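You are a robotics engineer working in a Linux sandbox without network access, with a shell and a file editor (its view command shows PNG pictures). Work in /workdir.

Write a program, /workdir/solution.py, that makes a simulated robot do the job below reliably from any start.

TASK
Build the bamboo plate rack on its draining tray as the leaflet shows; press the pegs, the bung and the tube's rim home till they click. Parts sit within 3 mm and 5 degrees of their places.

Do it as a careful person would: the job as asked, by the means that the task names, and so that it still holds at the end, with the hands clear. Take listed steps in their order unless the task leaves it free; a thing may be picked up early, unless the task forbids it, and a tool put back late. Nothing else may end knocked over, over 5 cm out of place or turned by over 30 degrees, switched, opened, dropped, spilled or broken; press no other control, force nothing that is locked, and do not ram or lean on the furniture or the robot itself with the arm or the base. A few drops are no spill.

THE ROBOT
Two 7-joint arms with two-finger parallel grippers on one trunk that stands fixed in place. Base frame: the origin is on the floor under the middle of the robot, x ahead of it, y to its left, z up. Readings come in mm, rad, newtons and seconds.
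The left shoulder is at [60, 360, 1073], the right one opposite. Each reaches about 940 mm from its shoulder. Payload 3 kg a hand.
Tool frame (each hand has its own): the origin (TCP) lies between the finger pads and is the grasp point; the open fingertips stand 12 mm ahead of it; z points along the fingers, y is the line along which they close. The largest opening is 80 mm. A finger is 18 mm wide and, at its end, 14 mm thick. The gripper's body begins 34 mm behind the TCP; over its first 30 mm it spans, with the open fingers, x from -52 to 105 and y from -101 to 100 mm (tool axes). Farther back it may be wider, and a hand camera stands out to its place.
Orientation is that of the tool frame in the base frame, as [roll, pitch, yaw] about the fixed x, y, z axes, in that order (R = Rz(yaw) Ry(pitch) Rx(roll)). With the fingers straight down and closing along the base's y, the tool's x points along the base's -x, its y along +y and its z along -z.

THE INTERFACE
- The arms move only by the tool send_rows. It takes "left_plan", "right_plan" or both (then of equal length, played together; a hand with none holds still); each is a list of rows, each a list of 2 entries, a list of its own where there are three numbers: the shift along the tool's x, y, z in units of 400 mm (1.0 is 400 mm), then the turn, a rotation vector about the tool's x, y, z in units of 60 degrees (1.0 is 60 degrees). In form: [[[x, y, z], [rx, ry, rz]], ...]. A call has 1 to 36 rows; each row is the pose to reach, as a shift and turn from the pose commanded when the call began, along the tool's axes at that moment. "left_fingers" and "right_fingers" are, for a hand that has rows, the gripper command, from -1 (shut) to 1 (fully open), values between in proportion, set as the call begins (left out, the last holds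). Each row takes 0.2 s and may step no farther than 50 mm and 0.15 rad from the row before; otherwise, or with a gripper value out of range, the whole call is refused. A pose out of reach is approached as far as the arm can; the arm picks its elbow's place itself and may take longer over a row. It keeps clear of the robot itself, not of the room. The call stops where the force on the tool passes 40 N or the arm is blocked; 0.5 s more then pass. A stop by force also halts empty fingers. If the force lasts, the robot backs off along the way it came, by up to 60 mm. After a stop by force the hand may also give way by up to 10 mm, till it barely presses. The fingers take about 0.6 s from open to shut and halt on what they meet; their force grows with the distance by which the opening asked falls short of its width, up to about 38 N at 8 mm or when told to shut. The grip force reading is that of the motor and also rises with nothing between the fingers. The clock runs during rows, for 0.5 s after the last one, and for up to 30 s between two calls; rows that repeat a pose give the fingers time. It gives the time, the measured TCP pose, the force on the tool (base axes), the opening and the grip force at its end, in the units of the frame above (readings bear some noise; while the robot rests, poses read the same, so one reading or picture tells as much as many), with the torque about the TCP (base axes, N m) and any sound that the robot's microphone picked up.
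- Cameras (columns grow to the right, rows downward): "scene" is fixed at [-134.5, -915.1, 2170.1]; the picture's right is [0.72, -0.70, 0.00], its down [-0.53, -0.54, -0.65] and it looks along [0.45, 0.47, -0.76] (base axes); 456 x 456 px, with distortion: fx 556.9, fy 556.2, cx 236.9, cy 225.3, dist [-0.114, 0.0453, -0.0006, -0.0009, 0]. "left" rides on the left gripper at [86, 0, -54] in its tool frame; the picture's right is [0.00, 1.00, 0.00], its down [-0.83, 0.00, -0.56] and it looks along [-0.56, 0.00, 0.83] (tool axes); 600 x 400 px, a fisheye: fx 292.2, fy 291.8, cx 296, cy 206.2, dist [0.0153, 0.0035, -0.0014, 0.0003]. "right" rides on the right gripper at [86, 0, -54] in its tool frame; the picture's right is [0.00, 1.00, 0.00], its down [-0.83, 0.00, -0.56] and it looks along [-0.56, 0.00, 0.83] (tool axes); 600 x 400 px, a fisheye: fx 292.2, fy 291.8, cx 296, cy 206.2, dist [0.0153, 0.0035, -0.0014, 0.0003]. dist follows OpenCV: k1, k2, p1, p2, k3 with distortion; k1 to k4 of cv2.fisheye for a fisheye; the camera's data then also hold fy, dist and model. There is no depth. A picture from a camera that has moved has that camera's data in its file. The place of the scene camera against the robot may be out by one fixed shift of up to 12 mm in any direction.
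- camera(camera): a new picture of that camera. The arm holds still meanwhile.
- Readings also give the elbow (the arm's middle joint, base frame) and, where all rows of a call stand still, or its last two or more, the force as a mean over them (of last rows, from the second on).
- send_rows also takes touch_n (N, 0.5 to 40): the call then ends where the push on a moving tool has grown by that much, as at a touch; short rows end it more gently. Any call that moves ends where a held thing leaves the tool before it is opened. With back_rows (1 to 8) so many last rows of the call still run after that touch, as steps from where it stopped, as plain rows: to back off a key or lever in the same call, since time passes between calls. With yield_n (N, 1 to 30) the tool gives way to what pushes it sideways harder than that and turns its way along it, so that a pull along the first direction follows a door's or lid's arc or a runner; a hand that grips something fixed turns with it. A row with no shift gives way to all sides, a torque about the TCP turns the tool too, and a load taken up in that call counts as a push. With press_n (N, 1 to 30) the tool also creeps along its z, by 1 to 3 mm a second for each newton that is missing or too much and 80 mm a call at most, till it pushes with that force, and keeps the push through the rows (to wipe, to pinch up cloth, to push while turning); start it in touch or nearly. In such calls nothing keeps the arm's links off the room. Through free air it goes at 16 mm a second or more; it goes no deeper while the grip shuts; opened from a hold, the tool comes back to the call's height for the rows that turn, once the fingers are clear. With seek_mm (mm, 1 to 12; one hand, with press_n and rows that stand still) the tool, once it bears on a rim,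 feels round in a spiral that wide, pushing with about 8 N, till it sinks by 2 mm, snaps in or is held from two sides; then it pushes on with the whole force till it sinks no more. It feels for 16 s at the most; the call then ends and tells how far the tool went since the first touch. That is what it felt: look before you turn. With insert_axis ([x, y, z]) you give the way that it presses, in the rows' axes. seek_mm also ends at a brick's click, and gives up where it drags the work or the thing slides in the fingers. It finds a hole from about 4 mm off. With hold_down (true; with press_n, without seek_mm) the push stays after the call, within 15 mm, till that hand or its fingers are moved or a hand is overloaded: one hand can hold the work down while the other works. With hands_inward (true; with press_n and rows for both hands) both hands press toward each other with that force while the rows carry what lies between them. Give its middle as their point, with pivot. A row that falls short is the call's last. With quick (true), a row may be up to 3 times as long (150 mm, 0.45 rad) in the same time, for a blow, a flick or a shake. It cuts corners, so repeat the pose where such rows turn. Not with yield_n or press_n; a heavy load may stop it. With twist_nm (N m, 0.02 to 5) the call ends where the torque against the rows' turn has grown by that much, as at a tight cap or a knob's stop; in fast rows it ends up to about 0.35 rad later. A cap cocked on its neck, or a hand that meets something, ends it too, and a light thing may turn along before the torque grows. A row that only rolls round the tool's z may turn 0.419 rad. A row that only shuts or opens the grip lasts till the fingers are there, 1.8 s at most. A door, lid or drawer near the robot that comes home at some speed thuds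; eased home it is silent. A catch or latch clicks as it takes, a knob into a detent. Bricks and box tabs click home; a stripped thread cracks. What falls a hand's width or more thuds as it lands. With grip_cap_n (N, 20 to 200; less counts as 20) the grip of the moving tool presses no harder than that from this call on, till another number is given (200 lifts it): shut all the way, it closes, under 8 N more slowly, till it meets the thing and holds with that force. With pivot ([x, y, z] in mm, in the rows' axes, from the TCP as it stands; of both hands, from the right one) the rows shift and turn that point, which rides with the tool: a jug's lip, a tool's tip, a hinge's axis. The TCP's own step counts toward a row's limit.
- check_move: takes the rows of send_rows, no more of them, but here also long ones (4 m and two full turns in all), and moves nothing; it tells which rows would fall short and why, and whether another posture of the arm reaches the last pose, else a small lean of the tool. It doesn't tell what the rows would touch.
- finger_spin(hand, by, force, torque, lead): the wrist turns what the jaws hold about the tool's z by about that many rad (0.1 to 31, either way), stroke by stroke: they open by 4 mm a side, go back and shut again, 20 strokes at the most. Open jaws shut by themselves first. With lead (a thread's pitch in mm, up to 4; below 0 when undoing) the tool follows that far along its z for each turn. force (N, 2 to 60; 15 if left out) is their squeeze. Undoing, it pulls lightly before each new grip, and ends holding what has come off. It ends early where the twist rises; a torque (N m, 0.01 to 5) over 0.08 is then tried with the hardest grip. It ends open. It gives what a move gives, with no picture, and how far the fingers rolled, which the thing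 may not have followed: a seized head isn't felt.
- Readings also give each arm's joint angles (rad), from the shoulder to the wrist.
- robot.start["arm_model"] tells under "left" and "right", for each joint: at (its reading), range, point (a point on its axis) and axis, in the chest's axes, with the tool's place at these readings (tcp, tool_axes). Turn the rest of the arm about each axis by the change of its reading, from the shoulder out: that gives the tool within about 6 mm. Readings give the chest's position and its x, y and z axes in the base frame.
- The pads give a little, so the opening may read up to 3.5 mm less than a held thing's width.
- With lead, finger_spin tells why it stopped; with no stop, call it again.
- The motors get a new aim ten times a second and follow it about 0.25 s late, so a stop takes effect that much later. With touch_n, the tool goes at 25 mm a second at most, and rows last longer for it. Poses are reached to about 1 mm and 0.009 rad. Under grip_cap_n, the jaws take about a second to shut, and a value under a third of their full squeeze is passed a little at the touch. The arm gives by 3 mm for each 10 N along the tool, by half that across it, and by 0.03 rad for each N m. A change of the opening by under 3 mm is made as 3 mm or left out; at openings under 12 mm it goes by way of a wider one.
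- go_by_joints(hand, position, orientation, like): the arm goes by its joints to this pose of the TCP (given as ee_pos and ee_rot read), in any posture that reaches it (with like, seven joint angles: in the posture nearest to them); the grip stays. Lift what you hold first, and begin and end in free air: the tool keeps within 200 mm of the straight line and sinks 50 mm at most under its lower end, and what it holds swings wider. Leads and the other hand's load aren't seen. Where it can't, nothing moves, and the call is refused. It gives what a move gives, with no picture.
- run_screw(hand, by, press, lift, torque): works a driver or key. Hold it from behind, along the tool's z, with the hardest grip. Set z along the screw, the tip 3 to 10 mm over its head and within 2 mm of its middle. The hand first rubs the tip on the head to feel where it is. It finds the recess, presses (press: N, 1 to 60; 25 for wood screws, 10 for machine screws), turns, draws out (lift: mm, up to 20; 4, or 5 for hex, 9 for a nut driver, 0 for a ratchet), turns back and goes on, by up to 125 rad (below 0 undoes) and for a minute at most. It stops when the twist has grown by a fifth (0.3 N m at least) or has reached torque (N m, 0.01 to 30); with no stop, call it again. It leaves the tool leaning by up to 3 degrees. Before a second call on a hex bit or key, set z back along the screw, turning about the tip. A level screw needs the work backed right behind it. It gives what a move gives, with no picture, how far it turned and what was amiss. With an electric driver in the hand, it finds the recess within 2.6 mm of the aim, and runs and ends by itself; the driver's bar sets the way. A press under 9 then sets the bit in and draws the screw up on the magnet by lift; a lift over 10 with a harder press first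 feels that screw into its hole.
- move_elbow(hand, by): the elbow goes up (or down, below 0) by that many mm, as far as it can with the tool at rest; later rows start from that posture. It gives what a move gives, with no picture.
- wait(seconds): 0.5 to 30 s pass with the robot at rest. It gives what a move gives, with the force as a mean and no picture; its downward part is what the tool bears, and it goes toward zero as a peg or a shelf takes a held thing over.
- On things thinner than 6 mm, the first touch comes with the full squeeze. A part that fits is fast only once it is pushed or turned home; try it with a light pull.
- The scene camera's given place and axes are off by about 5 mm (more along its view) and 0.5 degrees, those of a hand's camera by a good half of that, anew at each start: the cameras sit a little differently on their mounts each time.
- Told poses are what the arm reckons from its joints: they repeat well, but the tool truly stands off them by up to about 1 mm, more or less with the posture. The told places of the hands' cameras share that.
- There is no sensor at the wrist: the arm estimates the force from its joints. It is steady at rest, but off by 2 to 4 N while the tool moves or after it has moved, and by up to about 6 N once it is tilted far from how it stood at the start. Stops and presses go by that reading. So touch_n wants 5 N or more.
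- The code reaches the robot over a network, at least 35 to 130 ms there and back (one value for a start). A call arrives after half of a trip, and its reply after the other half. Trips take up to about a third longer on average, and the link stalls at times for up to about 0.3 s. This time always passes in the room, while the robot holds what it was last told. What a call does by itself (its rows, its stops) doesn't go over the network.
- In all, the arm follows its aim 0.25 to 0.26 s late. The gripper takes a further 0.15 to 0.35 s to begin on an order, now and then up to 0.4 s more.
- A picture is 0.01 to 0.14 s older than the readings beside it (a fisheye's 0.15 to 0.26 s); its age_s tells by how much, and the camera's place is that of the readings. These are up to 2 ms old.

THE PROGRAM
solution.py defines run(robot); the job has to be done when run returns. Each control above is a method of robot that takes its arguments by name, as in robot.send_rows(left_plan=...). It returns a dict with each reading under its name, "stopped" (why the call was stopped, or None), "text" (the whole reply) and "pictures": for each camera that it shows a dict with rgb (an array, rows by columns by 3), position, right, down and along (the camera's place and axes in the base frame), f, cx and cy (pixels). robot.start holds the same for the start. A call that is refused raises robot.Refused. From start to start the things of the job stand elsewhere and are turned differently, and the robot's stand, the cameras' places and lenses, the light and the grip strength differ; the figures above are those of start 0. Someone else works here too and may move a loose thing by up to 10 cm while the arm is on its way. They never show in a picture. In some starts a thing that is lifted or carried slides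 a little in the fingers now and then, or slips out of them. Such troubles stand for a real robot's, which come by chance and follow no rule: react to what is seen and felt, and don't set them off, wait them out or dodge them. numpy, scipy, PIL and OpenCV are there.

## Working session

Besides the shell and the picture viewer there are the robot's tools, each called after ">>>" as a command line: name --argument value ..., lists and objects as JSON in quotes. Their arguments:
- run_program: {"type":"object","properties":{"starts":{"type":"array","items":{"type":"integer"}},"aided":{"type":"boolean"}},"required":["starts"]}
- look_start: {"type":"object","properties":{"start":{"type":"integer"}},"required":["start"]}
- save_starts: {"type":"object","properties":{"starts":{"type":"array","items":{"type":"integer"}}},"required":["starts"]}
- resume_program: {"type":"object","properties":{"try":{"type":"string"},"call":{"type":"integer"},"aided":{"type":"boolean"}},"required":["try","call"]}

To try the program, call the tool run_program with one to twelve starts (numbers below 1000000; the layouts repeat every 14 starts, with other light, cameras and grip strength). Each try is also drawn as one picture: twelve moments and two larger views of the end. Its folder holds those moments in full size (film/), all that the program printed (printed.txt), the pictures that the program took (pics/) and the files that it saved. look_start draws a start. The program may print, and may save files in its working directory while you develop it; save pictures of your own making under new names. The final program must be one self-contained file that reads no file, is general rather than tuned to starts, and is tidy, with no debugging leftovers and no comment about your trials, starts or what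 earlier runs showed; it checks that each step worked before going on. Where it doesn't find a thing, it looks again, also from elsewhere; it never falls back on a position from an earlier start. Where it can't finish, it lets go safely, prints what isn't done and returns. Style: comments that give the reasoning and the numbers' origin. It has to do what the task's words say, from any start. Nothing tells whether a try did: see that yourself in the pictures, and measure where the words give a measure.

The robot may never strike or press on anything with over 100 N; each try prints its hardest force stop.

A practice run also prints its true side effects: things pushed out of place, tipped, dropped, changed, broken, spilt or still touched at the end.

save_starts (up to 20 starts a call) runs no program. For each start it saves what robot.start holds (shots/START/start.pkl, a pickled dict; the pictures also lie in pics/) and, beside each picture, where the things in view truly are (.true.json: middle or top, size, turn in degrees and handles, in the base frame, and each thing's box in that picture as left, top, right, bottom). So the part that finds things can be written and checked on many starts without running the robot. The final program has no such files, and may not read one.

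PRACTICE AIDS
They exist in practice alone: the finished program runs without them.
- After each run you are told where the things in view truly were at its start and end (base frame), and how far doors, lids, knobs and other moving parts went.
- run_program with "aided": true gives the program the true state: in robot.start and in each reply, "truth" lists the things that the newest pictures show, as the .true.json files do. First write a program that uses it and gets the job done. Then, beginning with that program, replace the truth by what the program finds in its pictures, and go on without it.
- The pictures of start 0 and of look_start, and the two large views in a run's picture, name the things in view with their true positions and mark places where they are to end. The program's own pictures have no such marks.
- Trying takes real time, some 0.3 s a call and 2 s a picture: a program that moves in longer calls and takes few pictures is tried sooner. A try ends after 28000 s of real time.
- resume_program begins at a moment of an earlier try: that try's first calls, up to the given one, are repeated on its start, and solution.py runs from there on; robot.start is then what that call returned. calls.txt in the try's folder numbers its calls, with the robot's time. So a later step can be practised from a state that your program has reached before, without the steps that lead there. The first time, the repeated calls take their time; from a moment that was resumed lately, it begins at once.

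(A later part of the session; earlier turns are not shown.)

```bash
cd /workdir && cat src/f_job.py
```

```text
# ----------------------------------------------------------------------------
# The job.
# ----------------------------------------------------------------------------

COUNTS = {"tube": 1, "holder": 1, "rail": 2, "foot": 2, "bung": 1, "rim": 1, "sieve": 1}
PRESSED = ("bung", "peg", "rim")
HEADROOM = 18.0  # over all things on a way; a part may slide some 10 mm down in the fingers
SAGS = {"peg": 10.0}  # more room yet under a peg, which can slide 23 mm and still hang by its top
MOST_MOVES, MOST_TROUBLES = 16, 6  # for one part; righting it alone may take four moves


def note(*words):
    pass


def miss_of(pose, goal):
    """Shift (mm) and turn (degrees) from a pose to its goal, in the goal's axes."""
    twist = to_twist(inverse(goal) @ pose)
    return twist[:3], np.degrees(twist[3:])


def strays_by(part, seat):
    """How far a part's edges lie from where they would in the seat, whichever way round it fits."""
    return np.abs(distance_to(seat, part.points) - distance_to(part, part.points)).max()


def approach_height(kind):
    return GRIPS[kind].entry + HEADROOM + SAGS.get(kind, 0) + 6


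def sounding_offset(seat):
    """A peg first comes down on the rail's top, beside its hole, which tells how far it reaches."""
    return 6 * seat.parent.pose[:3, 1] * (seat.kind == "peg")


class Job:
    def __init__(self, robot):
        self.link = Link(robot)
        self.arms = [Arm(self.link, side) for side in ("left", "right")]
        self.scene, self.table = [], None
        self.tray, self.tray_origin = None, None
        self.working = None  # the arm that is not parked
        self.load = None  # the part in its fingers
        self.load_gap, self.hold = None, None  # their gap, and the tool in the part's frame, as known without a picture
        self.slid = 0.0  # how far the load has been felt to slide down since the grasp
        self.vouched_for = None  # a thing that was doubted, and then found where it was taken to be
        self.columns = {}  # of each peg in the holder
        self.clicked, self.fallen, self.fitted = set(), set(), []

    def all_but(self, *things):
        return [thing for thing in self.scene if not set(things) & set(thing.lineage())]

    # -- moving about ---------------------------------------------------------

    def room_on(self, arm, way):
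        """The least room that the hand and its load have at each of these poses."""
        way, things = np.array(way), self.all_but(self.load)
        world = apply_all(way, hand_points(round(arm.gap)))
        if self.load:
            lowest = raised(way @ self.load.local, -SAGS.get(self.load.kind, 0))
            world = np.hstack([world, apply_all(lowest, self.load.shape.points[::4])])
        return np.min([clearance(world, 0, things), clearance(arm.posture(way)[3], WRIST_RADIUS, things),
                       world[..., 2].min(axis=1) - TABLE_Z], axis=0)

    def cleared(self, arm, way):
        """The poses, kept within reach and raised where they would pass too near to anything."""
        for _ in range(30):
            way = [arm.within_reach(tool) for tool in way]
            lack = HEADROOM - self.room_on(arm, way)
            if lack.max() <= 0:
                break
            lifts = ndimage.maximum_filter1d(np.where(lack > 0, lack + 5, 0), 3)
            way = [raised(tool, lift) for tool, lift in zip(way, lifts)]
        return way

    def carrying_way(self, arm, start, goal):
        """A load goes low, round tall things rather than over them, and well inside the table's edge."""
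        low, ways = min(start[2, 3], goal[2, 3]), []
        aside = unit(np.cross(UP, (goal - start)[:3, 3]))
        for bulge in (0, -70, 70, -140, 140, -220, 220):
            way = [start] + arm.line(start, goal, step=20 / (1 + abs(bulge) / 250))
            way = [raised(shifted(tool, bulge * np.sin(angle) * aside), (low - tool[2, 3]) * (0 < angle < np.pi))
                   for tool, angle in zip(way, np.linspace(0, np.pi, len(way)))]
            way = np.array(self.cleared(arm, way))
            way[:, 2, 3] = ndimage.grey_closing(way[:, 2, 3], 7, mode="nearest")  # no short dips
            middles = (way @ self.load.local @ pose_of(self.load.shape.middle))[:, :3, 3]
            risks = 50 + way[:, 2, 3] - low + 5 * np.maximum(70 - inside(self.table, middles), 0)
            ways.append((np.linalg.norm(np.diff(middles[:, :2], axis=0), axis=1) @ risks[1:], list(way)))
            if risks.max() < 90 and not bulge:
                break
        return min(ways, key=lambda entry: entry[0])[1]

    def engage(self, arm):
        """One hand works at a time."""
        if self.working not in (None, arm):
            self.park(self.working)
        self.working = arm

    def travel(self, arm, goal, opening=None):
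        """Up, across and down."""
        self.engage(arm)
        start = arm.aim
        if self.load:
            # The first stretch is slow and straight up, out of whatever the part stands in.
            lifted = raised(start, np.clip(HEADROOM - self.room_on(arm, [start])[0], 0, HEADROOM))
            way = arm.line(start, lifted, 6) + arm.through([lifted] + self.carrying_way(arm, lifted, goal) + [goal], 24)
        else:
            stops = [start, goal]
            # Turning a tilted hand sweeps the wrist past its straight posture, where the joints run to their ends.
            if abs(arm.angles(goal)[0] - arm.angles(start)[0]) > 45:
                stops[1:1] = [tool_pose(tool[:3, 3], arm.angles(tool)[0]) for tool in stops]
            way = [start] + arm.through(stops, 40)
            if np.linalg.norm((goal - start)[:2, 3]) > 60:  # over everything, wherever it may have been moved to
                way = [raised(tool, max(TABLE_Z + 150 - tool[2, 3], 0)) for tool in way]
            way = self.cleared(arm, way)
            way = arm.line(start, way[0], 25) + arm.through(way, 45) + arm.line(way[-1], goal, 25)
        self.go(arm, way, opening=opening, settle=2)

    def feel(self, arm, way, **options):
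        """A move that may end early, at a touch; tells why it did."""
        stopped = arm.follow(way, **options)
        if self.load and arm.gap < self.load_gap - 5:
            part, self.load = self.load, None
            part.attach(None)
            part.pose = rested(part.kind, part.pose)
            note("SLIPPED", part.kind, part.middle)
            raise Trouble(f"the {part.kind} slipped out of the fingers")
        return stopped

    def go(self, arm, way, **options):
        """A move that has to arrive."""
        stopped = self.feel(arm, way, **options)
        shift, turn = miss_of(arm.tool, way[-1])
        if stopped:
            raise Trouble(stopped)
        if np.linalg.norm(shift) > 6 or np.linalg.norm(turn) > 3:
            arm.fell_short = True
            raise Trouble("the arm fell short of its way")

    def seek(self, arm, width):
        """Bear down lightly and feel round in a spiral this wide, till the tool sinks."""
        self.feel(arm, [arm.aim], settle=3, seek_mm=width, press_n=8, insert_axis=list(-arm.tool[2, :3]))

    def rise(self, arm, by, step=23):
        self.feel(arm, arm.line(arm.aim, raised(arm.aim, by), step), settle=2)

    def park(self, arm):
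        """High over the table's end: clear of the other arm, and far enough out not to fold over the shoulder."""
        spot = tool_pose((660, arm.sign * 500, 990), 0)
        if arm.twisted:  # it may be unable to turn the hand, so it goes there as it is
            self.engage(arm)
            self.rise(arm, (spot - arm.aim)[2, 3])
            self.feel(arm, arm.line(arm.aim, shifted(arm.aim, (spot - arm.aim)[:3, 3])))
            arm.untwist(spot)
        else:
            self.travel(arm, spot)
        self.working = None

    # -- looking --------------------------------------------------------------

    def view_from(self, arm, view):
        """A picture from this pose, or from as near to it as the arm gets."""
        if arm.fell_short:
            self.park(arm)
        with contextlib.suppress(Trouble):
            self.travel(arm, self.cleared(arm, [view])[0], FULL_OPENING)
        return arm.picture()

    def overview(self, shift, close_up):
        """Pictures of the whole table from above and, with close_up, of its middle from three sides."""
        views = [(720, 470, 1010, -180, 34), (720, 260, 1010, -180, 34), (690, 50, 1010, -180, 34)]
        views += [(720, 40, 880, yaw, 0) for yaw in (-180, -90, 0)] * close_up
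        return [self.view_from(arm, tool_pose((x + shift[0], arm.sign * (y + shift[1]), z), arm.sign * yaw, tilt))
                for arm, (x, y, z, yaw, tilt) in itertools.product(self.arms, views)]

    def survey(self):
        """Find everything and calibrate the cameras; if something is missing, look again from elsewhere."""
        for arm in self.arms:
            self.park(arm)
        for shift in ((0, 0), (-70, 70), (30, -50)):
            missing = self.take_stock(self.overview(shift, close_up=True))
            if not missing:
                return
            self.scene = []
        raise Trouble(f"the {missing} is nowhere to be seen")

    def take_stock(self, pictures):
        """Build the scene from the pictures; returns the kind of the first thing that they don't show."""
        self.tray = Thing("tray", np.eye(4))
        self.scene = [self.tray]
        if not search(pictures, self.tray, self.scene, candidates=2):
            return "tray"
        self.calibrate(pictures, (10, 6, 4, 3))
        self.table = find_table(pictures)
        self.scene += filter(None, [find_leaflet(pictures)])
        for kind, count in COUNTS.items():
            for _ in range(count):
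                thing = Thing(kind, np.eye(4))
                self.scene.append(thing)
                for index, at in enumerate(HOLDER_HOLES if kind == "holder" else []):
                    self.scene.append(Thing("peg", pose_of((*at, PEG_IN_HOLDER)), parent=thing))
                    self.columns[self.scene[-1]] = index // 2
                if not search(pictures, thing, self.scene, self.table):
                    return kind
        self.calibrate(pictures, (4, 3, 2.5))
        self.tray_origin = self.tray.middle
        note("surveyed", "all", pictures[-1])
        return None

    def calibrate(self, pictures, reaches):
        things = [lying_flat(thing) for thing in self.scene if thing.parent is None and thing.kind != "leaflet"]
        mounts = [Unknown(arm.mount, (3, 3, 5), 0.4, np.eye(4)) for arm in self.arms]
        fit(pictures, things + mounts + [swaying(picture) for picture in pictures], self.scene, reaches)

    def refit(self, pictures, thing):
        """Fit a thing at rest, with all that sits in it, to near pictures; tells whether it is there.

        It is first taken to be where it was: a wide search can lock on to shading in a poorly seen direction.
        """
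        before = thing.pose
        guesses = [Guess(before, lambda: [lying_flat(thing, 1.5, 0.7)], (9, 5, 3), 0),
                   Guess(before, lambda: [lying_flat(thing, 10, 10)], (24, 12, 6, 3), 0.1)]
        # A thing that lies against another shows poorly, so less will do once a look from all sides has vouched for it.
        least = 0.25 if thing is self.vouched_for else 0.5
        there = best_fit(pictures, thing, self.scene, guesses, enough=0.8, within=2.0) >= least
        if not there:
            thing.pose = before
        note("refit", thing.kind, there, miss_of(thing.pose, before), pictures[-1])
        return there

    def still_there(self, arm, thing):
        """A near look before a grasp, at the thing and at those that the hand might run into."""
        picture, expected, base = arm.picture(), thing.middle, thing.lineage()[-1]
        if not self.refit([picture], base) or np.linalg.norm(thing.middle - expected) > 6:
            raise Trouble(f"the {base.kind} is not where it was", base)
        for other in self.all_but(base, self.tray, self.vouched_for):
            if other.kind in BARS + ("tube", "holder") and is_gone(picture, other, self.scene):
                raise Trouble(f"the {other.kind} is not where it was", other)

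    def look_round(self, centre):
        """Four pictures of a place, with the camera looking straight down from 260 mm and from four sides."""
        arm = self.working if self.working and abs(centre[1]) < 150 else self.arms[int(centre[1] < 0)]
        pictures = []
        for dx, dy in ((10, 0), (-70, 120), (-160, 0), (-70, -120)):
            spot = (centre[0] + dx, centre[1] + dy, TABLE_Z + 170)
            view = tool_pose(spot, arm.heading(spot) + 180, 34)  # tilted in the arm's plane, or the arm would twist
            pictures.append(self.view_from(arm, view))
            note("round", "view", pictures[-1])
        return pictures

    def find_in(self, pictures, thing, centre):
        if thing.kind not in GRIPS:
            return search(pictures, thing, self.scene, self.table)
        place = Thing(thing.kind, thing.pose, parent=thing.parent)
        if not locate(pictures, thing, self.scene, self.table, centre):
            return False
        if thing.parent and strays_by(thing, place) < 2.5:
            thing.pose = place.pose
        else:
            thing.attach(None)
        return True

    def find_again(self, thing):
        """Find a thing anew, and whatever near it may have been knocked; failing that, search the whole table."""
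        centre = expected = thing.middle
        for last_try in (False, True):
            pictures = self.look_round(centre)
            near = [other for other in self.all_but(thing) if other.parent is None and other.kind != "leaflet"
                    and distance_to(other, centre) < 80]
            lost = [other for other in near if not self.refit(pictures, other)] + [thing]
            # The largest first, or a foot might be taken for a part of a rail. Till then the rest explain nothing.
            lost.sort(key=lambda other: -other.shape.radius)
            scene, found = self.scene, set()
            for index, other in enumerate(lost):
                self.scene = [entry for entry in scene if not set(lost[index + 1:]) & set(entry.lineage())]
                if self.find_in(pictures, other, centre):
                    found.add(other)
            self.scene = scene
            note("found", thing.kind, [(other.kind, other in found) for other in lost], thing.middle, thing.pose[2, :3], pictures[-1])
            if thing in found:
                self.vouched_for = thing if np.linalg.norm(thing.middle - expected) < 4 else None
                return
            if last_try:
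                raise Trouble(f"the {thing.kind} is nowhere to be seen")
            pictures = self.overview((0, 0), close_up=False)
            if thing.kind in GRIPS:
                _, pose = Trace(pictures, thing.kind, self.all_but(thing), self.table, AREA).take_best()
                centre = apply(pose, thing.shape.middle)
            elif search(pictures, thing, self.scene, self.table):
< truncated lines 292-436 >
...tep=1.1), touch_n=7)
        note("tap", self.load.kind, self.height_over(plan), offset[:2], (self.load.pose - release_pose(plan.goal) @ plan.put)[:2, 3])
        return self.height_over(plan)

    def has_slid(self, above):
        """Take in that the load touched this much higher than it should; tells whether that calls for a new look."""
        slide = max(above, -2 - max(self.slid, 0))  # nothing slides up, so it must have missed what it was to touch
        self.load.pose, self.hold = raised(self.load.pose, -slide), raised(self.hold, slide)
        self.slid += slide
        return abs(above) > 1.8

    def probe(self, plan, taps, leeway):
        """Lower the load into its seat. Where it lands on the edge, lift it and try a little aside.

        Tapping drags nothing along and can't lever the part round in the pads, as feeling along the edge could.
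        """
        arm, kind, grip = plan.arm, self.load.kind, GRIPS[self.load.kind]
        if kind == "peg" and self.has_slid(self.tap(plan, sounding_offset(plan.goal)) - grip.entry - 0.4):
            return False
        for count in range(taps):
            # A sunflower spiral, as close as the seats are wide: they take a part that is up to 0.8 mm off.
            height = self.tap(plan, pose_of(yaw=137.5 * count)[:3, 0] * np.sqrt(count) * 0.75)
            if height > grip.entry + 2.5:
                return not self.has_slid(height - grip.entry)
            if kind == "peg" and grip.within < height < grip.entry - 0.4:  # caught in the hole's mouth
                self.seek(arm, 2)
                note("sought", kind, self.height_over(plan))
            if self.height_over(plan) < grip.within + leeway:
                return self.height_over(plan) > -3  # any lower, it has gone down past the seat
        return False

    def insert(self, plan):
        # The tool stands up to 1 mm off its told height, so later rounds are content with a little less depth.
        for taps, leeway in ((6, 0), (8, 0.6), (10, 0.6), (16, 0.6)):
            if (self.take_aim(plan) and self.probe(plan, taps, leeway)) or self.link.clicks:  # a click: it is fast
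                return
            self.rise(plan.arm, GRIPS[self.load.kind].entry + 10 - self.height_over(plan), step=6)
        raise Trouble(f"the {self.load.kind} does not go in")

    def press(self, arm, part, home, forces, slack):
        """Press a part down, no harder than it takes; tells whether it is home, as it is with the tool at that pose."""
        for force in forces:
            # The arm gives by 0.3 mm a newton, and the stop comes a quarter of a second late.
            depth = max((arm.tool - home)[2, 3], 0) + 0.6 * force + 3
            self.feel(arm, arm.line(arm.aim, raised(arm.aim, -depth), step=1.2), touch_n=force)
            height = (arm.tool - home)[2, 3]
            note("pressed", part.kind, force, height, self.link.clicks)
            if self.link.clicks and part.kind in PRESSED:
                self.clicked.add(part)
                return True
            # Only bung and rim are sure to click: a peg stays silent in a hole that is not its own.
            if part.kind not in ("bung", "rim") and -4 < height < slack:
                return True
        return False

    def push(self, part, seat, forces, offsets=(0,)):
        """Press on the top of a part that lies in its seat, with the fingertips; tells whether it is home."""
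        opening = 46.0 * (part.kind == "rim")  # which is pressed on its ring
        arm, home = plan_push(self.arms, seat, offsets, opening, self.all_but(part))
        if not arm:
            raise Trouble(f"there is no room to press the {part.kind} down")
        self.travel(arm, raised(home, 25), opening)
        is_home = self.press(arm, part, home, forces, slack=2.5)
        if part.kind in BARS and not is_home:  # an end that has stayed on an edge is rubbed about till it drops in
            self.seek(arm, 4)
            note("sought", part.kind, (arm.tool - home)[2, 3])
            is_home = self.press(arm, part, home, forces, slack=2.5)
        self.rise(arm, LOOK_HEIGHT)
        return is_home

    def feels_seated(self, part, seat):
        """Touch both ends of a bar: one that has stayed on a bracket, or out of its notch, stands 5 mm high or more."""
        tops = {"foot": (62, 15), "rail": (90, 54, 18)}.get(part.kind)  # clear of notches and holes
        return not tops or all(self.push(part, seat, (8,), sign * np.array(tops)) for sign in (-1, 1))

    def drag(self, part):
        """Draw a part that no hand can take into the open, with the shut fingers pressing on it."""
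        arm, tool, shift = plan_drag(self.arms, part, self.all_but(part), self.table)
        note("drag", part.kind, arm and (arm.side, arm.angles(tool), tool[:3, 3], shift))
        if not arm:
            raise Trouble(f"no hand can take the {part.kind}")
        self.travel(arm, raised(tool, 25), 0)
        self.feel(arm, arm.line(arm.aim, raised(tool, -10), step=1.2), touch_n=6)
        pressed = raised(arm.aim, -2.5)  # the arm gives, which makes some 10 N
        self.feel(arm, arm.through([arm.aim, pressed, shifted(pressed, shift)], 4), touch_n=30)
        part.pose = shifted(part.pose, (arm.tool - pressed)[:3, 3] * [1, 1, 0])

    def pull_tray(self):
        """Slide the tray nearer by its wall, if it stands too far off."""
        arm, hold, shift = plan_pull(self.arms, self.tray, self.tray_origin, self.scene, self.table)
        if not arm:
            return
        note("pull", arm.side, shift, hold[:3, 3])
        self.travel(arm, raised(self.tray.pose @ hold, LOOK_HEIGHT), WALL_OPENING)
        self.still_there(arm, self.tray)
        self.grasp(arm, self.tray.pose @ hold, WALL_WIDTH)
        self.feel(arm, arm.line(arm.aim, shifted(arm.aim, shift), step=4), touch_n=15)
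        self.tray.pose = shifted(self.tray.pose, (arm.tool - self.tray.pose @ hold)[:3, 3] * [1, 1, 0])
        arm.set_fingers(WALL_OPENING)
        self.rise(arm, LOOK_HEIGHT)
        self.still_there(arm, self.tray)

    def empty_hand(self):
        """Set aside what the hand holds, and lift the hand clear."""
        arm = self.load.parent if self.load else self.working
        if arm and arm.twisted:
            self.park(arm)
        elif arm and not self.load:
            self.rise(arm, LOOK_HEIGHT)
        if self.load:
            plan = plan_aside(self.arms, self.load, self.all_but(self.load), self.table)
            if not plan.arm:
                raise Trouble(f"there is no room to put the {self.load.kind} down")
            self.set_down(plan)

    # -- the leaflet's steps --------------------------------------------------

    def put_in(self, plan):
        """Put the load into its seat, press it home where it has to click, and make sure of that."""
        arm, part = plan.arm, self.load
        self.link.clicks = 0
        self.insert(plan)
        # Pegs click at 15 N, bung and rim mostly at 24. Harder than that a part would slide up in the fingers.
        # A peg's height has just been felt, so it is known well enough to tell the 2 mm that it lacks before a click.
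        is_home = part.kind in PRESSED and self.press(arm, part, self.tool_for(plan, 0), (15, 24), slack=0.8)
        self.let_go(plan)
        if part.kind == "sieve":  # it can hardly be seen in the socket
            is_home = self.push(part, part, (10,))
        elif part.kind in PRESSED:
            is_home = is_home or self.push(part, part, (24, 36))
        else:
            is_home = self.looks_seated(arm, part) and self.feels_seated(part, part)
        may_stay_silent = part.kind == "rim" and part.parent in self.fallen
        if not is_home and not may_stay_silent:
            raise Trouble(f"the {part.kind} does not sit right")

    def sort_out(self, doubtful, seat):
        """Empty the hand and find out where a thing is; tells whether it turns out to be in the seat."""
        self.empty_hand()
        may_be_in_socket = doubtful.kind == seat.kind == "sieve" and strays_by(doubtful, seat) < 40
        if may_be_in_socket and self.push(doubtful, seat, (10,)):
            doubtful.pose = seat.pose
        else:
            self.find_again(doubtful)
        if doubtful.kind != seat.kind or seat.kind in PRESSED:
            return False
        seated = strays_by(doubtful, seat) < 2.5 and self.feels_seated(doubtful, seat)
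        doubtful.attach(seat.parent if seated else None)
        return seated

    def install(self, seat, parts):
        """Bring one of the parts to the seat, and return it. After any trouble: empty the hand, look, start afresh.

        A seat that rides on nothing stands for any free place on the table.
        """
        troubles, part, doubtful = 0, None, None
        for arm in self.arms:
            arm.failures = []
        for _ in range(MOST_MOVES):
            try:
                if doubtful and self.sort_out(doubtful, seat):
                    return doubtful
                doubtful = None
                if seat.kind in BARS + ("bung",):  # once pegs stand, no hand gets at the tray's wall
                    self.pull_tray()
                plans = {part: plan_step(self.arms, part, seat, self.scene, self.table) for part in parts}
                part = min(plans, key=lambda part: plans[part].cost)
                plan, parts = plans[part], [part]
                if not plan.arm:
                    doubtful = part
                    self.drag(part)
                    continue
                note("plan", part.kind, plan.arm.side, plan.cost, plan.arm.angles(part.pose @ plan.pick @ plan.hold),
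                     plan.arm.angles(plan.goal.pose @ plan.put @ plan.hold), plan.hold[:3, 3], plan.goal.middle, plan.goal.pose[2, :3], plan.goal.parent is not None)
                if turns_to_go(part.kind, part.pose):
                    self.fallen.add(part)
                    doubtful = part  # once turned and set down, it may roll or tip
                self.take(part, plan)
                if plan.goal.parent:
                    with plan.arm.trying(self.tool_for(plan, 0)):
                        self.put_in(plan)
                    return part
                self.set_down(plan)
                if not seat.parent:
                    return part
            except Trouble as trouble:
                note("TROUBLE", trouble)
                troubles += 1
                if troubles > MOST_TROUBLES:
                    raise
                doubtful = trouble.thing or doubtful or part or self.tray
        raise Trouble(f"the {seat.kind} can't be brought to its place")

    def loose(self, kind):
        return [thing for thing in self.all_but(self.tray) if thing.kind == kind]

    def mount(self, kind, base, yaw=0.0):
        """Fill all seats of this kind on the base; returns the parts."""
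        parts = []
        for local in SEATS[kind]:
            parts.append(self.install(Thing(kind, base.pose @ local @ pose_of(yaw=yaw), parent=base), self.loose(kind)))
            self.fitted.append(kind)
        return parts

    def fill(self, rail):
        """Press five pegs home. A peg clicks in one hole only and slides through freely in the others.

        The holder keeps them in the order of the holes, but neither it nor the rail shows from which end.
        So a peg that stays silent is moved on, and each click or silence tells more about the order.
        """
        seats = [Thing("peg", rail.pose @ local, parent=rail) for local in SEATS["peg"]]
        orders, silent, stray = [seats, seats[::-1]], set(), None
        free = sorted(seats, key=lambda seat: -np.linalg.norm(seat.middle - self.arms[1].shoulder))
        while free:
            pairs = [(seat, peg) for seat in free for peg in ([stray] if stray else self.loose("peg"))
                     if (seat, peg) not in silent]
            pairs = [(seat, peg) for seat, peg in pairs
                     if any(order[self.columns[peg]] is seat for order in orders)] or pairs
            if not pairs:
                raise Trouble("a peg clicks in none of the free holes")
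            seat = pairs[0][0]
            peg = self.install(seat, [peg for other, peg in pairs if other is seat])
            clicked = peg in self.clicked
            note("PEG", self.columns[peg], seats.index(seat), clicked)
            orders = [order for order in orders if (order[self.columns[peg]] is seat) == clicked]
            stray = None if clicked else peg
            if clicked:
                free.remove(seat)
                self.fitted.append("peg")
            else:
                silent.add((seat, peg))

    def set_up_tube(self):
        """The tube, then its rim. The tube's ends look alike, but the rim clicks on one of them only.

        So if the tube has fallen over and the rim stays silent, both come off again and the tube is turned round.
        """
        for _ in range(3):
            tube, = self.mount("tube", self.tray)
            rim, = self.mount("rim", tube, yaw_of(self.tray.pose) - yaw_of(tube.pose))  # with its bar along the tray
            if rim in self.clicked:
                return
            del self.fitted[-2:]
            self.install(Thing("rim", np.eye(4)), [rim])
            tube.attach(None)
            tube.pose = tube.pose @ end_over_end("tube")
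        raise Trouble("the rim clicks on neither end of the tube")

    def build(self):
        """The leaflet's steps, in their order."""
        self.mount("bung", self.tray)
        self.mount("foot", self.tray)
        for rail in self.mount("rail", self.tray):
            self.fill(rail)
        self.mount("sieve", self.tray)
        self.set_up_tube()

    def withdraw(self):
        """Leave both hands empty and clear of the work."""
        for _ in range(3):
            with contextlib.suppress(Trouble):
                self.empty_hand()
                break
        if self.load:  # with no place to put it, it is lowered on to whatever lies under it
            arm, self.load = self.load.parent, None
            arm.follow(arm.line(arm.aim, raised(arm.aim, TABLE_Z - arm.aim[2, 3]), step=2), touch_n=6)
            arm.set_fingers(min(arm.gap + 10, FULL_OPENING))
            self.rise(arm, LOOK_HEIGHT)
        if self.working:
            self.park(self.working)


def run(robot):
    job = Job(robot)
    try:
        job.survey()
        job.build()
    except Exception as trouble:  # whatever has gone wrong, the hands still have to be emptied
        note(__import__("traceback").format_exc())
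        missing = Counter(COUNTS, peg=len(HOLDER_HOLES)) - Counter(job.fitted + ["holder"])
        print(f"Not finished: {trouble}.")
        print("Still to be fitted:", ", ".join(f"{count} x {kind}" for kind, count in missing.items()))
    else:
        print("The rack is built.")
    try:
        job.withdraw()
    except Trouble as trouble:
        print("The hands could not be moved clear:", trouble)
```

```bash
cd /workdir && cat src/c_trace.py && sed -n 115,172p src/c_search.py
```

```text
# ----------------------------------------------------------------------------
# Tracing a part that has fallen, however it lies. What the known things don't explain in
# several pictures outlines it in space; the edge fit then tells which way up it is.
# ----------------------------------------------------------------------------

COLOURS = {"bung": "orange", "rim": "white", "sieve": "grey"}  # all else is wood
MAY_LOOK = {"wood": (WOOD, BROWN, HOLE, ORANGE), "orange": (ORANGE,), "white": (WHITE, STEEL), "grey": (WHITE, STEEL)}
RANDOM = np.random.default_rng(0)


def evidence(picture, colour, scene, table):
    """At half size: up to 1 where a part of this colour shows, -1 where none can be; and the known things' distance."""
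    masks = colour_masks(picture)
    rows, columns = np.indices(picture.rgb.shape[:2])[:, ::2, ::2]
    rays = picture.rays(np.stack([columns, rows], axis=-1).astype(float))
    distance, look = (values.reshape(rows.shape) for values in cast(picture.eye, rays.reshape(-1, 3), solids_of(scene)))
    ground = picture.eye + rays * ((TABLE_Z - picture.eye[2]) / np.minimum(rays[..., 2:], -1e-3))
    look[(look == TABLE) & (inside(table, ground) < 8)] = UNKNOWN
    explained = ndimage.binary_dilation(np.isin(MATERIAL[look], MAY_LOOK[colour] + (UNKNOWN,)), iterations=2)
    # On its own colour, a part shows only by shading where the known surface should be even.
    depth = np.minimum(distance, 2000.0)
    even = ((ndimage.maximum_filter(look, 5) == ndimage.minimum_filter(look, 5)) & (look != UNKNOWN)
            & (ndimage.maximum_filter(np.abs(ndimage.laplace(depth)), 3) < 2))
    shading = ramp(ndimage.morphological_gradient(picture.looks[::2, ::2, 0], 3), 0.06, 0.2) * even
    share = masks[colour][::2, ::2]
    score = np.where(explained, np.maximum(share, shading) * (1 + shading), 2 * share) - 1
    return score.astype(np.float32), depth.astype(np.float32)


class Trace:
    """The evidence for a part in each cell of the space over an area, up to 150 mm high."""

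    def __init__(self, pictures, kind, scene, table, area):
        self.kind, self.shape = kind, SHAPES[kind]
        limits = np.array([*area, (TABLE_Z, TABLE_Z + 150)])
        self.corner, self.cell = limits[:, 0], np.cbrt(np.prod(np.diff(limits)) / 1e6)  # a million cells
        axes = [np.arange(low + self.cell / 2, high, self.cell, dtype=np.float32) for low, high in limits]
        self.points = np.stack(np.meshgrid(*axes, indexing="ij"), axis=-1)
        total, count = np.zeros((2, *self.points.shape[:3]), np.float32)
        for picture in pictures:
            score, depth = evidence(picture, COLOURS.get(kind, "wood"), scene, table)
            for index, points in enumerate(self.points):
                pixels = picture.project(points)
                shown = (picture.shows(pixels) & (sample(picture.masks["seen"], pixels) > 0.99)
                         & (np.linalg.norm(points - picture.eye, axis=-1) < sample(depth, pixels / 2) + 3))
                total[index] += shown * sample(score, pixels / 2)
                count[index] += shown
        self.grid = total / np.maximum(count, 3)
        body = RANDOM.uniform(self.shape.low, self.shape.high, (4000, 3))
        depth = distance_to(Thing(kind, np.eye(4)), body)
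        self.body = body[(-3 < depth) & (depth < -0.5)][:200] - self.shape.middle

    def scores(self, middles, turns):
        points = self.body @ turns.as_matrix().transpose(0, 2, 1) + middles[:, None]
        cells = np.floor((points - self.corner) / self.cell).astype(int) + 1
        cells = np.clip(cells, 0, np.add(self.grid.shape, 1))
        return np.pad(self.grid, 1, constant_values=-1)[tuple(cells.transpose(2, 0, 1))].mean(axis=1)

    def take_best(self, count=3000):
        """The best score and pose, by breeding from the best of many; that place is then struck out."""
        blurred = ndimage.uniform_filter(np.maximum(self.grid, 0) ** 3, max(2, int(8 / self.cell))).ravel().clip(1e-9)
        middles = self.points.reshape(-1, 3)[RANDOM.choice(blurred.size, count, p=blurred / blurred.sum(dtype=float))]
        # Most things come to rest standing or lying, a few leaning.
        leans = RANDOM.choice([0, 30], count, p=[0.7, 0.3]) * RANDOM.normal(size=count)
        pitches = RANDOM.choice([0, 90], count) + leans
        turns = Rotation.from_euler("ZY", np.c_[RANDOM.uniform(0, 360, count), pitches], degrees=True)
        scores = self.scores(middles, turns)
        for spread in np.geomspace(0.3 * self.shape.radius + 2, 1.0, 12):
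            best = np.argsort(-scores)[:count // 15]
            parents = np.resize(best, count)
            sizes = spread * RANDOM.random((count, 1)) * (np.arange(count) >= len(best))[:, None]
            middles = middles[parents] + sizes * RANDOM.normal(size=(count, 3))
            turns = Rotation.from_rotvec(sizes / self.shape.radius * RANDOM.normal(size=(count, 3))) * turns[parents]
            scores = self.scores(middles, turns)
        best = scores.argmax()
        pose = from_twist(np.r_[middles[best], turns[best].as_rotvec()]) @ pose_of(-self.shape.middle)
        near = np.linalg.norm(self.points - middles[best], axis=-1) < self.shape.radius + 5
        apart = distance_to(Thing(self.kind, pose), self.points[near]) >= 5
        self.grid[near] = np.minimum(self.grid[near], apart)
        return scores[best], pose


def ends_of(kind):
    """The turns that put either end up, for parts whose edges tell one end from the other."""
    return (0,) if kind in ("tube", "sieve") else (0, 180)


def end_over_end(kind, angle=180):
    return turned(np.eye(4), pose_of(pitch=angle), SHAPES[kind].middle)


def vote_on_top(picture, sieve, scene):
    """Above 0 if a picture bears out which of the sieve's faces is its top, the one in which holes show."""
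    facing = unit(picture.eye - sieve.middle) @ sieve.pose[:3, 2]
    points = apply(sieve.pose, np.insert(flat_grid(14, 14), 2, SIEVE_HEIGHT * (facing > 0), axis=1))
    pixels, others = picture.project(points), [picture.hand] + [thing for thing in scene if thing is not sieve]
    behind = cast(picture.eye, picture.rays(pixels), solids_of(others))[0]
    shown = picture.shows(pixels) & (behind > np.linalg.norm(points - picture.eye, axis=1))
    if not shown.any():
        return 0.0
    # The holes make the brightness flicker by 5 to 12 per cent; on the underside the grain makes it less than 1.
    bright = picture.looks[..., 0]
    flicker = np.median(np.abs(sample(bright - cv2.GaussianBlur(bright, (0, 0), 2.5), [pixels[shown]])))
    return facing ** 3 * shown.mean() * np.log(flicker / 0.025 + 0.1)


def seems_upended(pictures, part, scene, before):
    """Whether a part whose edges are alike at both ends has been fitted the wrong way round."""
    if part.kind == "tube":  # nothing shows it; but a tube that tips over or rolls leaves its lower end nearest
        return part.pose[:3, 2] @ (part.middle - before[:3, 3]) < 0
    return part.kind == "sieve" and sum(vote_on_top(picture, part, scene) for picture in pictures) < 0


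def alike_poses(kind, pose):
    """The poses that fill much the same space: a bar's rolls, either end up, and the turns of the rim's bar."""
    shape = SHAPES[kind]
    axis, middle = pose[:3, :3] @ AXES[kind], apply(pose, shape.middle)
    axis *= np.copysign(1, axis[2])
    heading, slope = np.degrees(np.arctan2(axis[1], axis[0])), np.degrees(np.arcsin(min(axis[2], 1)))
    if kind in BARS:
        turns = [pose_of(pitch=-slope, roll=roll) for roll in range(0, 360, 30)]
    else:
        turns = [pose_of(pitch=90 - slope + flip) @ pose_of(yaw=yaw)
                 for flip in ends_of(kind) for yaw in (range(0, 180, 30) if kind == "rim" else (0,))]
    poses = [pose_of(middle, heading) @ turn @ pose_of(-shape.middle) for turn in turns]
    # Views from above hardly tell how a disc leans: by 20 degrees on the tray's wall, by 25 on the socket, or not.
    if kind == "sieve":
        poses += [rested(kind, pose_of(middle, yaw, lean) @ pose_of(-shape.middle), TABLE_Z + floor)
                  for yaw in range(0, 360, 45) for lean, floor in ((20, 0), (25, TRAY_FLOOR))]
        poses += [rested(kind, pose_of(middle), TABLE_Z + floor) for floor in (TRAY_FLOOR, SOCKET_TOP)]
    return poses


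def squared(thing):
    """The thing's pose, turned the least way to stand or lie level."""
    up = thing.pose[2, :3]
    sides = np.vstack([np.eye(3), -np.eye(3)] if thing.kind in BARS else [UP, -UP, unit(up * [1, 1, 0])])
    side = thing.pose[:3, :3] @ sides[(sides @ up).argmax()]
    turn = Rotation.align_vectors([UP], [side])[0].as_rotvec()
    return turned(thing.pose, from_twist(np.r_[0, 0, 0, turn]), thing.middle)


def locate(pictures, part, scene, table, centre):
    """Move a part to where the pictures show it within 180 mm of centre; tells whether they do."""
    def free():
        return [Unknown(part, 4.0, 8.0, pose_of(part.middle))] + [swaying(picture) for picture in pictures]

    def level():
        return [lying_flat(part, 4.0, 8.0)] + [swaying(picture) for picture in pictures]

    others, before = [thing for thing in scene if part not in thing.lineage()], part.pose
    trace = Trace(pictures, part.kind, others, table, centre[:2, None] + np.array(both(180.0)))
    for _ in range(3):
        score, pose = trace.take_best()
        note("   trace", part.kind, score, apply(pose, part.shape.middle), pose[:3, :3] @ AXES[part.kind])
        if score < 0.05:
            break
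        guesses = [Guess(alike, free, (9, 5, 3), 0) for alike in alike_poses(part.kind, pose)]
        best_fit(pictures, part, scene, guesses, plain_only=False)
        # Where it fits as well lying level on the table or the tray's floor, that gives its height better.
        on_tray = any(thing.kind == "tray" and inside(footprint(thing), part.middle) > 0 for thing in others)
        ends = [squared(part) @ end_over_end(part.kind, flip) for flip in ends_of(part.kind)]
        guesses = [Guess(rested(part.kind, end, TABLE_Z + on_tray * TRAY_FLOOR), level, (4, 3), 0) for end in ends]
        guesses += [Guess(part.pose, free, (3,), 0.06), Guess(before, level, (4, 3), -0.02)]
        if best_fit(pictures, part, scene, guesses, plain_only=False) > 0.45:
            if seems_upended(pictures, part, scene, before):
                part.pose = part.pose @ end_over_end(part.kind)
            note("   votes", [vote_on_top(picture, part, scene) for picture in pictures if part.kind == "sieve"])
            return True
    part.pose = before
    return False


def nearest_pictures(pictures, thing, count=3):
    showing = [picture for picture in pictures for pixel in [picture.project(thing.middle)]
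               if picture.shows(pixel, margin=10) and sample(colour_masks(picture)["seen"], [[pixel]]) > 0.99]
    return sorted(showing, key=lambda picture: np.linalg.norm(picture.eye - thing.middle))[:count]


def is_gone(picture, thing, scene):
    """Whether the picture shows the bare table in much of the place of a wooden thing near by."""
    pixels = picture.project(thing.middle + 0.75 * (thing.points - thing.middle))
    own, rest = (cast(picture.eye, picture.rays(pixels), solids_of(things))[0]
                 for things in ([thing], [picture.hand] + [other for other in scene if other is not thing]))
    shown = picture.shows(pixels) & (own < np.minimum(rest, 350))
    return shown.mean() > 0.2 and sample(colour_masks(picture)["green"], [pixels[shown]]).mean() > 0.4


def footprint(thing):
    return cv2.convexHull(np.float32(thing.points[:, :2]))[:, 0]


def overlaps(thing, scene, depth=3.0):
    """Whether a thing on the table would lie that deep in another one; hollow things count as filled."""
    standing = [other for other in scene if other.points[:, 2].min() < TABLE_Z + 1]
    return (clearance(np.vstack([thing.points, thing.middle]), 0, scene) < -depth
            or any(inside(footprint(other), thing.middle) > 0 for other in standing))


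def search(pictures, thing, scene, table=None, candidates=6):
    """Move a thing, with what sits in it, to where the pictures show it on the table; tells whether they do."""
    colour, height, period = SEARCH[thing.kind]
    others = [other for other in scene if thing not in other.lineage()]
    within, around = outline_points(Thing(thing.kind, np.eye(4)))
    view = top_view(pictures, colour, height, AREA)
    if thing.kind == "tube":  # only the tube is wood both low down and this high up
        view = np.minimum(view, top_view(pictures, colour, 50.0, AREA))
    yaws = np.arange(0, max(period, 1), np.clip(150 / thing.shape.radius, 2, 6))
    before, found = thing.pose, []
    for score, x, y, yaw in best_places(view, within, around, yaws, AREA, 60):
        # The holder looks the same from both ends, so it is taken to be turned as little as possible.
        yaw = yaw_of(before) + wrapped(yaw - yaw_of(before), 180)
        for turn in (0, 180) if thing.kind == "tray" else (0,):
            thing.pose = pose_of((x, y, TABLE_Z), yaw + turn)
            views = nearest_pictures(pictures, thing)
            if (score < 0.15 or len(found) >= candidates or not views or overlaps(thing, others)
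                    or table is not None and inside(table, thing.middle) < -10):
                continue
            # The cameras may not be calibrated yet, so each picture is given some play for the check.
            play = [Unknown(view.sway, 1.5, 0.4, np.eye(4)) for view in views]
            fit(views, [lying_flat(thing)] + play, scene, reaches=(12, 6, 3))
            share, total = agreement(views, thing, scene, within=1.5, plain_only=thing.kind != "tray")
            found.append((share * (total > 8), thing.pose))
            for unknown in play:
                unknown.undo()
    share, pose = max(found, key=lambda entry: entry[0], default=(0, None))
    note("search", thing.kind, [entry[0] for entry in found])
    thing.pose = pose if share > 0.45 else before
    return share > 0.45
```

```bash
cd /workdir && sed -n 290,438p src/f_job.py; cat tmp/t_loc.py; ./py tmp/t_loc.py 051_start115:230:peg
```

```text
                centre = apply(pose, thing.shape.middle)
            elif search(pictures, thing, self.scene, self.table):
                centre = thing.middle

    def refit_load(self, picture):
        """Fit the held part, which may have slid down in the fingers and swung about the pads as it did."""
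        part, tool = self.load, picture.tool
        # Small parts show too little of that: a guess would fit by chance. A peg's slide is felt instead.
        large, slid = part.kind in BARS + ("tube", "rim"), abs(self.slid) > 1.8
        slides = (0, 5, 10, 15) if large else (0,)
        swings = (0, -6, 6, -12, 12) if large or (part.kind == "peg" and slid) else (0,)
        # With less than 15 mm of it left between the pads, a peg may lean toward either of them as well.
        dangles = part.kind == "peg" and self.slid > 15
        leans = (0, -4, 4, -8, 8) if dangles else (0,)
        play = 2.0 if dangles else 0.7, 2.0 if part.kind in BARS or slid else 1.0, 0.7
        guesses = [Guess(raised(tool @ pose_of(pitch=swing, roll=lean) @ inverse(self.hold), -slide),
                         lambda: [pinched(part, tool, play), swaying(picture)], (8, 4, 3),
                         0.04 * np.count_nonzero([slide, swing, lean]))
                   for slide, swing, lean in itertools.product(slides, swings, leans)]
        share = best_fit([picture], part, self.scene, guesses, enough=0.8 if part.kind in BARS else np.inf)
        note("held", part.kind, share, miss_of(part.pose, guesses[0].pose), picture)
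        if share < 0.5:  # a guess can fit that well by chance
            part.pose = guesses[0].pose

    def sight(self, picture, seat):
        """Fit the held part and its seat in one picture, so that the camera's errors cancel."""
        part = self.load
        before = part.pose, seat.pose  # dev
        loose = (2.0, 2.0, 2.0) if part.kind in BARS else (2.0, 2.0, 0.3)
        unknowns = [swaying(picture), Unknown(part, loose, 1.0, pose_of(part.pose[:3, 3]))]
        unknowns += [lying_flat(thing, 1.0, 0.5) for thing in seat.lineage()[1:]]
        fit([picture], unknowns, self.scene, (8, 4, 3, 2.5))
        note("sight", part.kind, miss_of(part.pose, before[0]), miss_of(seat.pose, before[1]),
             agreement([picture], part, self.scene), agreement([picture], self.tray, self.scene), picture)

    def looks_seated(self, arm, part):
        """Whether a picture shows a part in the place where it was let go; if so, its pose is refined."""
        picture, place = arm.picture(), part.local.copy()
        self.refit([picture], self.tray)
        unknowns = [swaying(picture), lying_flat(self.tray, 3, 2), lying_flat(part, 1.5, 1, 1.5, 1.5)]
        fit([picture], unknowns, self.scene, (6, 3, 2.5))
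        share, seen = agreement([picture], part, self.scene)[0], inverse(place) @ part.local
        off = np.linalg.norm(apply(seen, part.shape.points) - part.shape.points, axis=1).max()
        note("placed", part.kind, off, miss_of(part.local, place), share, picture)
        seated = share >= 0.35 and off <= 4
        part.local = place @ pose_of((*seen[:2, 3], 0), yaw_of(seen)) if seated else place
        return seated

    # -- handling -------------------------------------------------------------

    def grasp(self, arm, tool, width):
        self.go(arm, arm.line(arm.aim, raised(tool, 32), step=10))
        self.feel(arm, arm.line(arm.aim, tool, step=4), touch_n=10)
        if np.linalg.norm((arm.tool - tool)[:3, 3]) > 3:
            raise Trouble("something is in the way of the fingers")
        arm.set_fingers(0)
        note("gripped", arm.gap, miss_of(arm.tool, tool))
        if not width - 3.5 < arm.gap < width + 2:  # the pads give by up to 3.5 mm
            arm.set_fingers(min(width + 16, FULL_OPENING))
            raise Trouble("the fingers did not close on what they should")

    def take(self, part, plan):
        arm = plan.arm
        if arm.twisted:
            self.park(arm)
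        with arm.trying(part.pose @ plan.pick @ plan.hold) as tool:
            self.travel(arm, raised(tool, LOOK_HEIGHT), plan.width + GRIPS[part.kind].play)
            self.still_there(arm, part)
            self.grasp(arm, part.pose @ plan.pick @ plan.hold, plan.width)
        part.pose = part.pose @ plan.pick
        part.attach(arm)
        self.load, self.load_gap, self.hold, self.slid = part, arm.gap, inverse(part.local), 0.0

    def tool_for(self, plan, height, askew=0.0):
        """The tool pose that holds the load this high above where it is to be let go."""
        return raised(release_pose(plan.goal), height) @ pose_of(yaw=askew) @ plan.put @ inverse(self.load.local)

    def height_over(self, plan):
        return (self.load.pose - release_pose(plan.goal) @ plan.put)[2, 3]

    def let_go(self, plan):
        part, self.load = self.load, None
        part.attach(plan.goal.parent)
        part.pose = plan.goal.pose
        plan.arm.set_fingers(plan.width + GRIPS[part.kind].play)
        self.rise(plan.arm, LOOK_HEIGHT)

    def set_down(self, plan):
        """Lower the load till it touches the table."""
        arm = plan.arm
        with arm.trying(self.tool_for(plan, 0)):
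            self.travel(arm, self.tool_for(plan, 24))
            self.refit_load(arm.picture())
            self.feel(arm, arm.line(arm.aim, self.tool_for(plan, 4), step=3)
                      + arm.line(self.tool_for(plan, 4), self.tool_for(plan, -10), step=1.2), touch_n=6)
        note("down", self.load.kind, self.height_over(plan), miss_of(self.load.pose, plan.goal.pose))
        self.let_go(plan)

    def viewpoint(self, plan):
        """A pose beside the seat from which a picture tells most about both the load and the seat."""
        arm, part, seat = plan.arm, self.load, plan.goal
        # The arm ignores turns under half a degree, so a bar arrives turned by more and is then turned true.
        above = self.tool_for(plan, approach_height(part.kind), askew=1.5 * (part.kind in BARS))
        views = [shifted(above, 30 * (seat.pose @ pose_of(yaw=angle))[:3, 0])
                 for angle in ((90, 270) if part.kind in BARS else range(0, 360, 45))]
        costs = []
        for view, room, reach in zip(views, self.room_on(arm, views), arm.posture(np.array(views))[0]):
            picture, load = arm.last_picture.foreseen(view), Thing(part.kind, view @ part.local)
            scene = self.all_but(part) + [load]
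            doubts = (doubt(picture, pinched(load, view), scene, load.pose[:3, 3]),
                      doubt(picture, lying_flat(seat.parent, 3, 1), scene, seat.pose[:3, 3]))
            note("   view", doubts, room, reach)
            costs.append(np.log(np.hypot(*doubts)) - min(room, HEADROOM) / 10 - min(reach, 30) / 20)
        return views[np.argmin(costs)]

    def take_aim(self, plan):
        """Find how the load sits in the fingers, and how its seat lies to it; tells whether that held good."""
        arm, part, seat = plan.arm, self.load, plan.goal
        self.travel(arm, self.viewpoint(plan))
        picture = arm.picture()
        if not self.refit([picture], self.tray):
            raise Trouble("the tray is not where it was", self.tray)
        self.refit_load(picture)
        self.sight(picture, seat)
        # The height in the fingers is known better from the grasp than from a picture, unless the part has slid.
        slide = (arm.tool @ inverse(self.hold) @ pose_of(part.shape.middle))[2, 3] - part.middle[2]
        if abs(slide) < 3:
            part.pose = raised(part.pose, slide)
        entry = GRIPS[part.kind].entry
        high, low = (shifted(self.tool_for(plan, height), sounding_offset(seat))
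                     for height in (approach_height(part.kind), entry + 8))
        self.go(arm, arm.line(arm.aim, high, step=12))
        if part.kind not in BARS:  # these fit more tightly, so they get a nearer look
            if self.feel(arm, arm.line(arm.aim, low, step=4), settle=2, touch_n=10):
                note("early", part.kind, self.height_over(plan))
                return not self.has_slid(self.height_over(plan) - entry)
            self.sight(arm.picture(), seat)
        return True

    def tap(self, plan, offset):
        """Lower the load till it touches, this far off the seat's middle; returns its height."""
        arm, entry = plan.arm, GRIPS[self.load.kind].entry
        above = shifted(self.tool_for(plan, entry + 3), offset)
        clear = raised(arm.aim, max(above[2, 3] - arm.aim[2, 3], 0))
        if not self.feel(arm, arm.line(arm.aim, clear, 4) + arm.line(clear, above, 4), settle=1, touch_n=12):
            arm.aim = arm.tool  # what the joints' friction has left undone is added to the next rows
            self.feel(arm, arm.line(above, raised(above, -entry - 7), step=1.1), touch_n=7)
        note("tap", self.load.kind, self.height_over(plan), offset[:2], (self.load.pose - release_pose(plan.goal) @ plan.put)[:2, 3])
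        return self.height_over(plan)
from dev import *
import time,re
def case(run,n,kind,verbose=True):
    S=shots(run); ps=[p for p in S if n-7<=p.number<=n and p.what=='round']; last=[p for p in S if p.number==n and p.what=='found'][0]
    scene=last.scene; before=ps[0].scene
    idx=[i for i,t in enumerate(scene) if t.kind==kind]; i=max(idx,key=lambda i:np.linalg.norm(scene[i].pose-before[i].pose))
    part=scene[i]; logged=part.middle,part.pose[2,:3].copy(); part.attach(None); part.pose=before[i].pose
    VERBOSE[0]=verbose; t=time.time(); ok=locate(ps,part,scene,table_of(run),part.middle)
    print(run,n,kind,ok,part.middle,part.pose[2,:3],'logged',*logged,'%.0fs'%(time.time()-t),flush=True); return ps,part,scene
if __name__=='__main__':
    for a in sys.argv[1:]:
        run,n,kind=a.split(':'); case(run,int(n),kind)
   trace peg 0.28 [ 787.04 -332.19  783.82] [-0.13 -0.46  0.88]
   fits peg ((0.09 23.45) (0.22 18.99))
   fits peg ((0.00 26.12) (0.00 32.64) (0.26 18.47) (0.00 1.66))
   trace peg 0.27 [ 749.64 -322.5   786.51] [ 0.05 -0.5   0.86]
   fits peg ((0.12 13.91) (0.14 12.21))
   fits peg ((0.03 17.88) (0.02 23.16) (0.14 11.93) (0.00 1.66))
   trace peg 0.18 [ 758.29 -356.76  761.06] [ 0.95 -0.3   0.05]
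   fits peg ((0.11 23.90) (0.07 23.86))
   fits peg ((0.00 0.00) (0.00 0.00) (0.17 24.52) (0.00 1.66))
051_start115 230 peg False [ 637.96 -202.41  779.26] [-0.  0.  1.] logged [ 876.28 -440.79  829.22] [ 0.31  0.   -0.95] 2s
```

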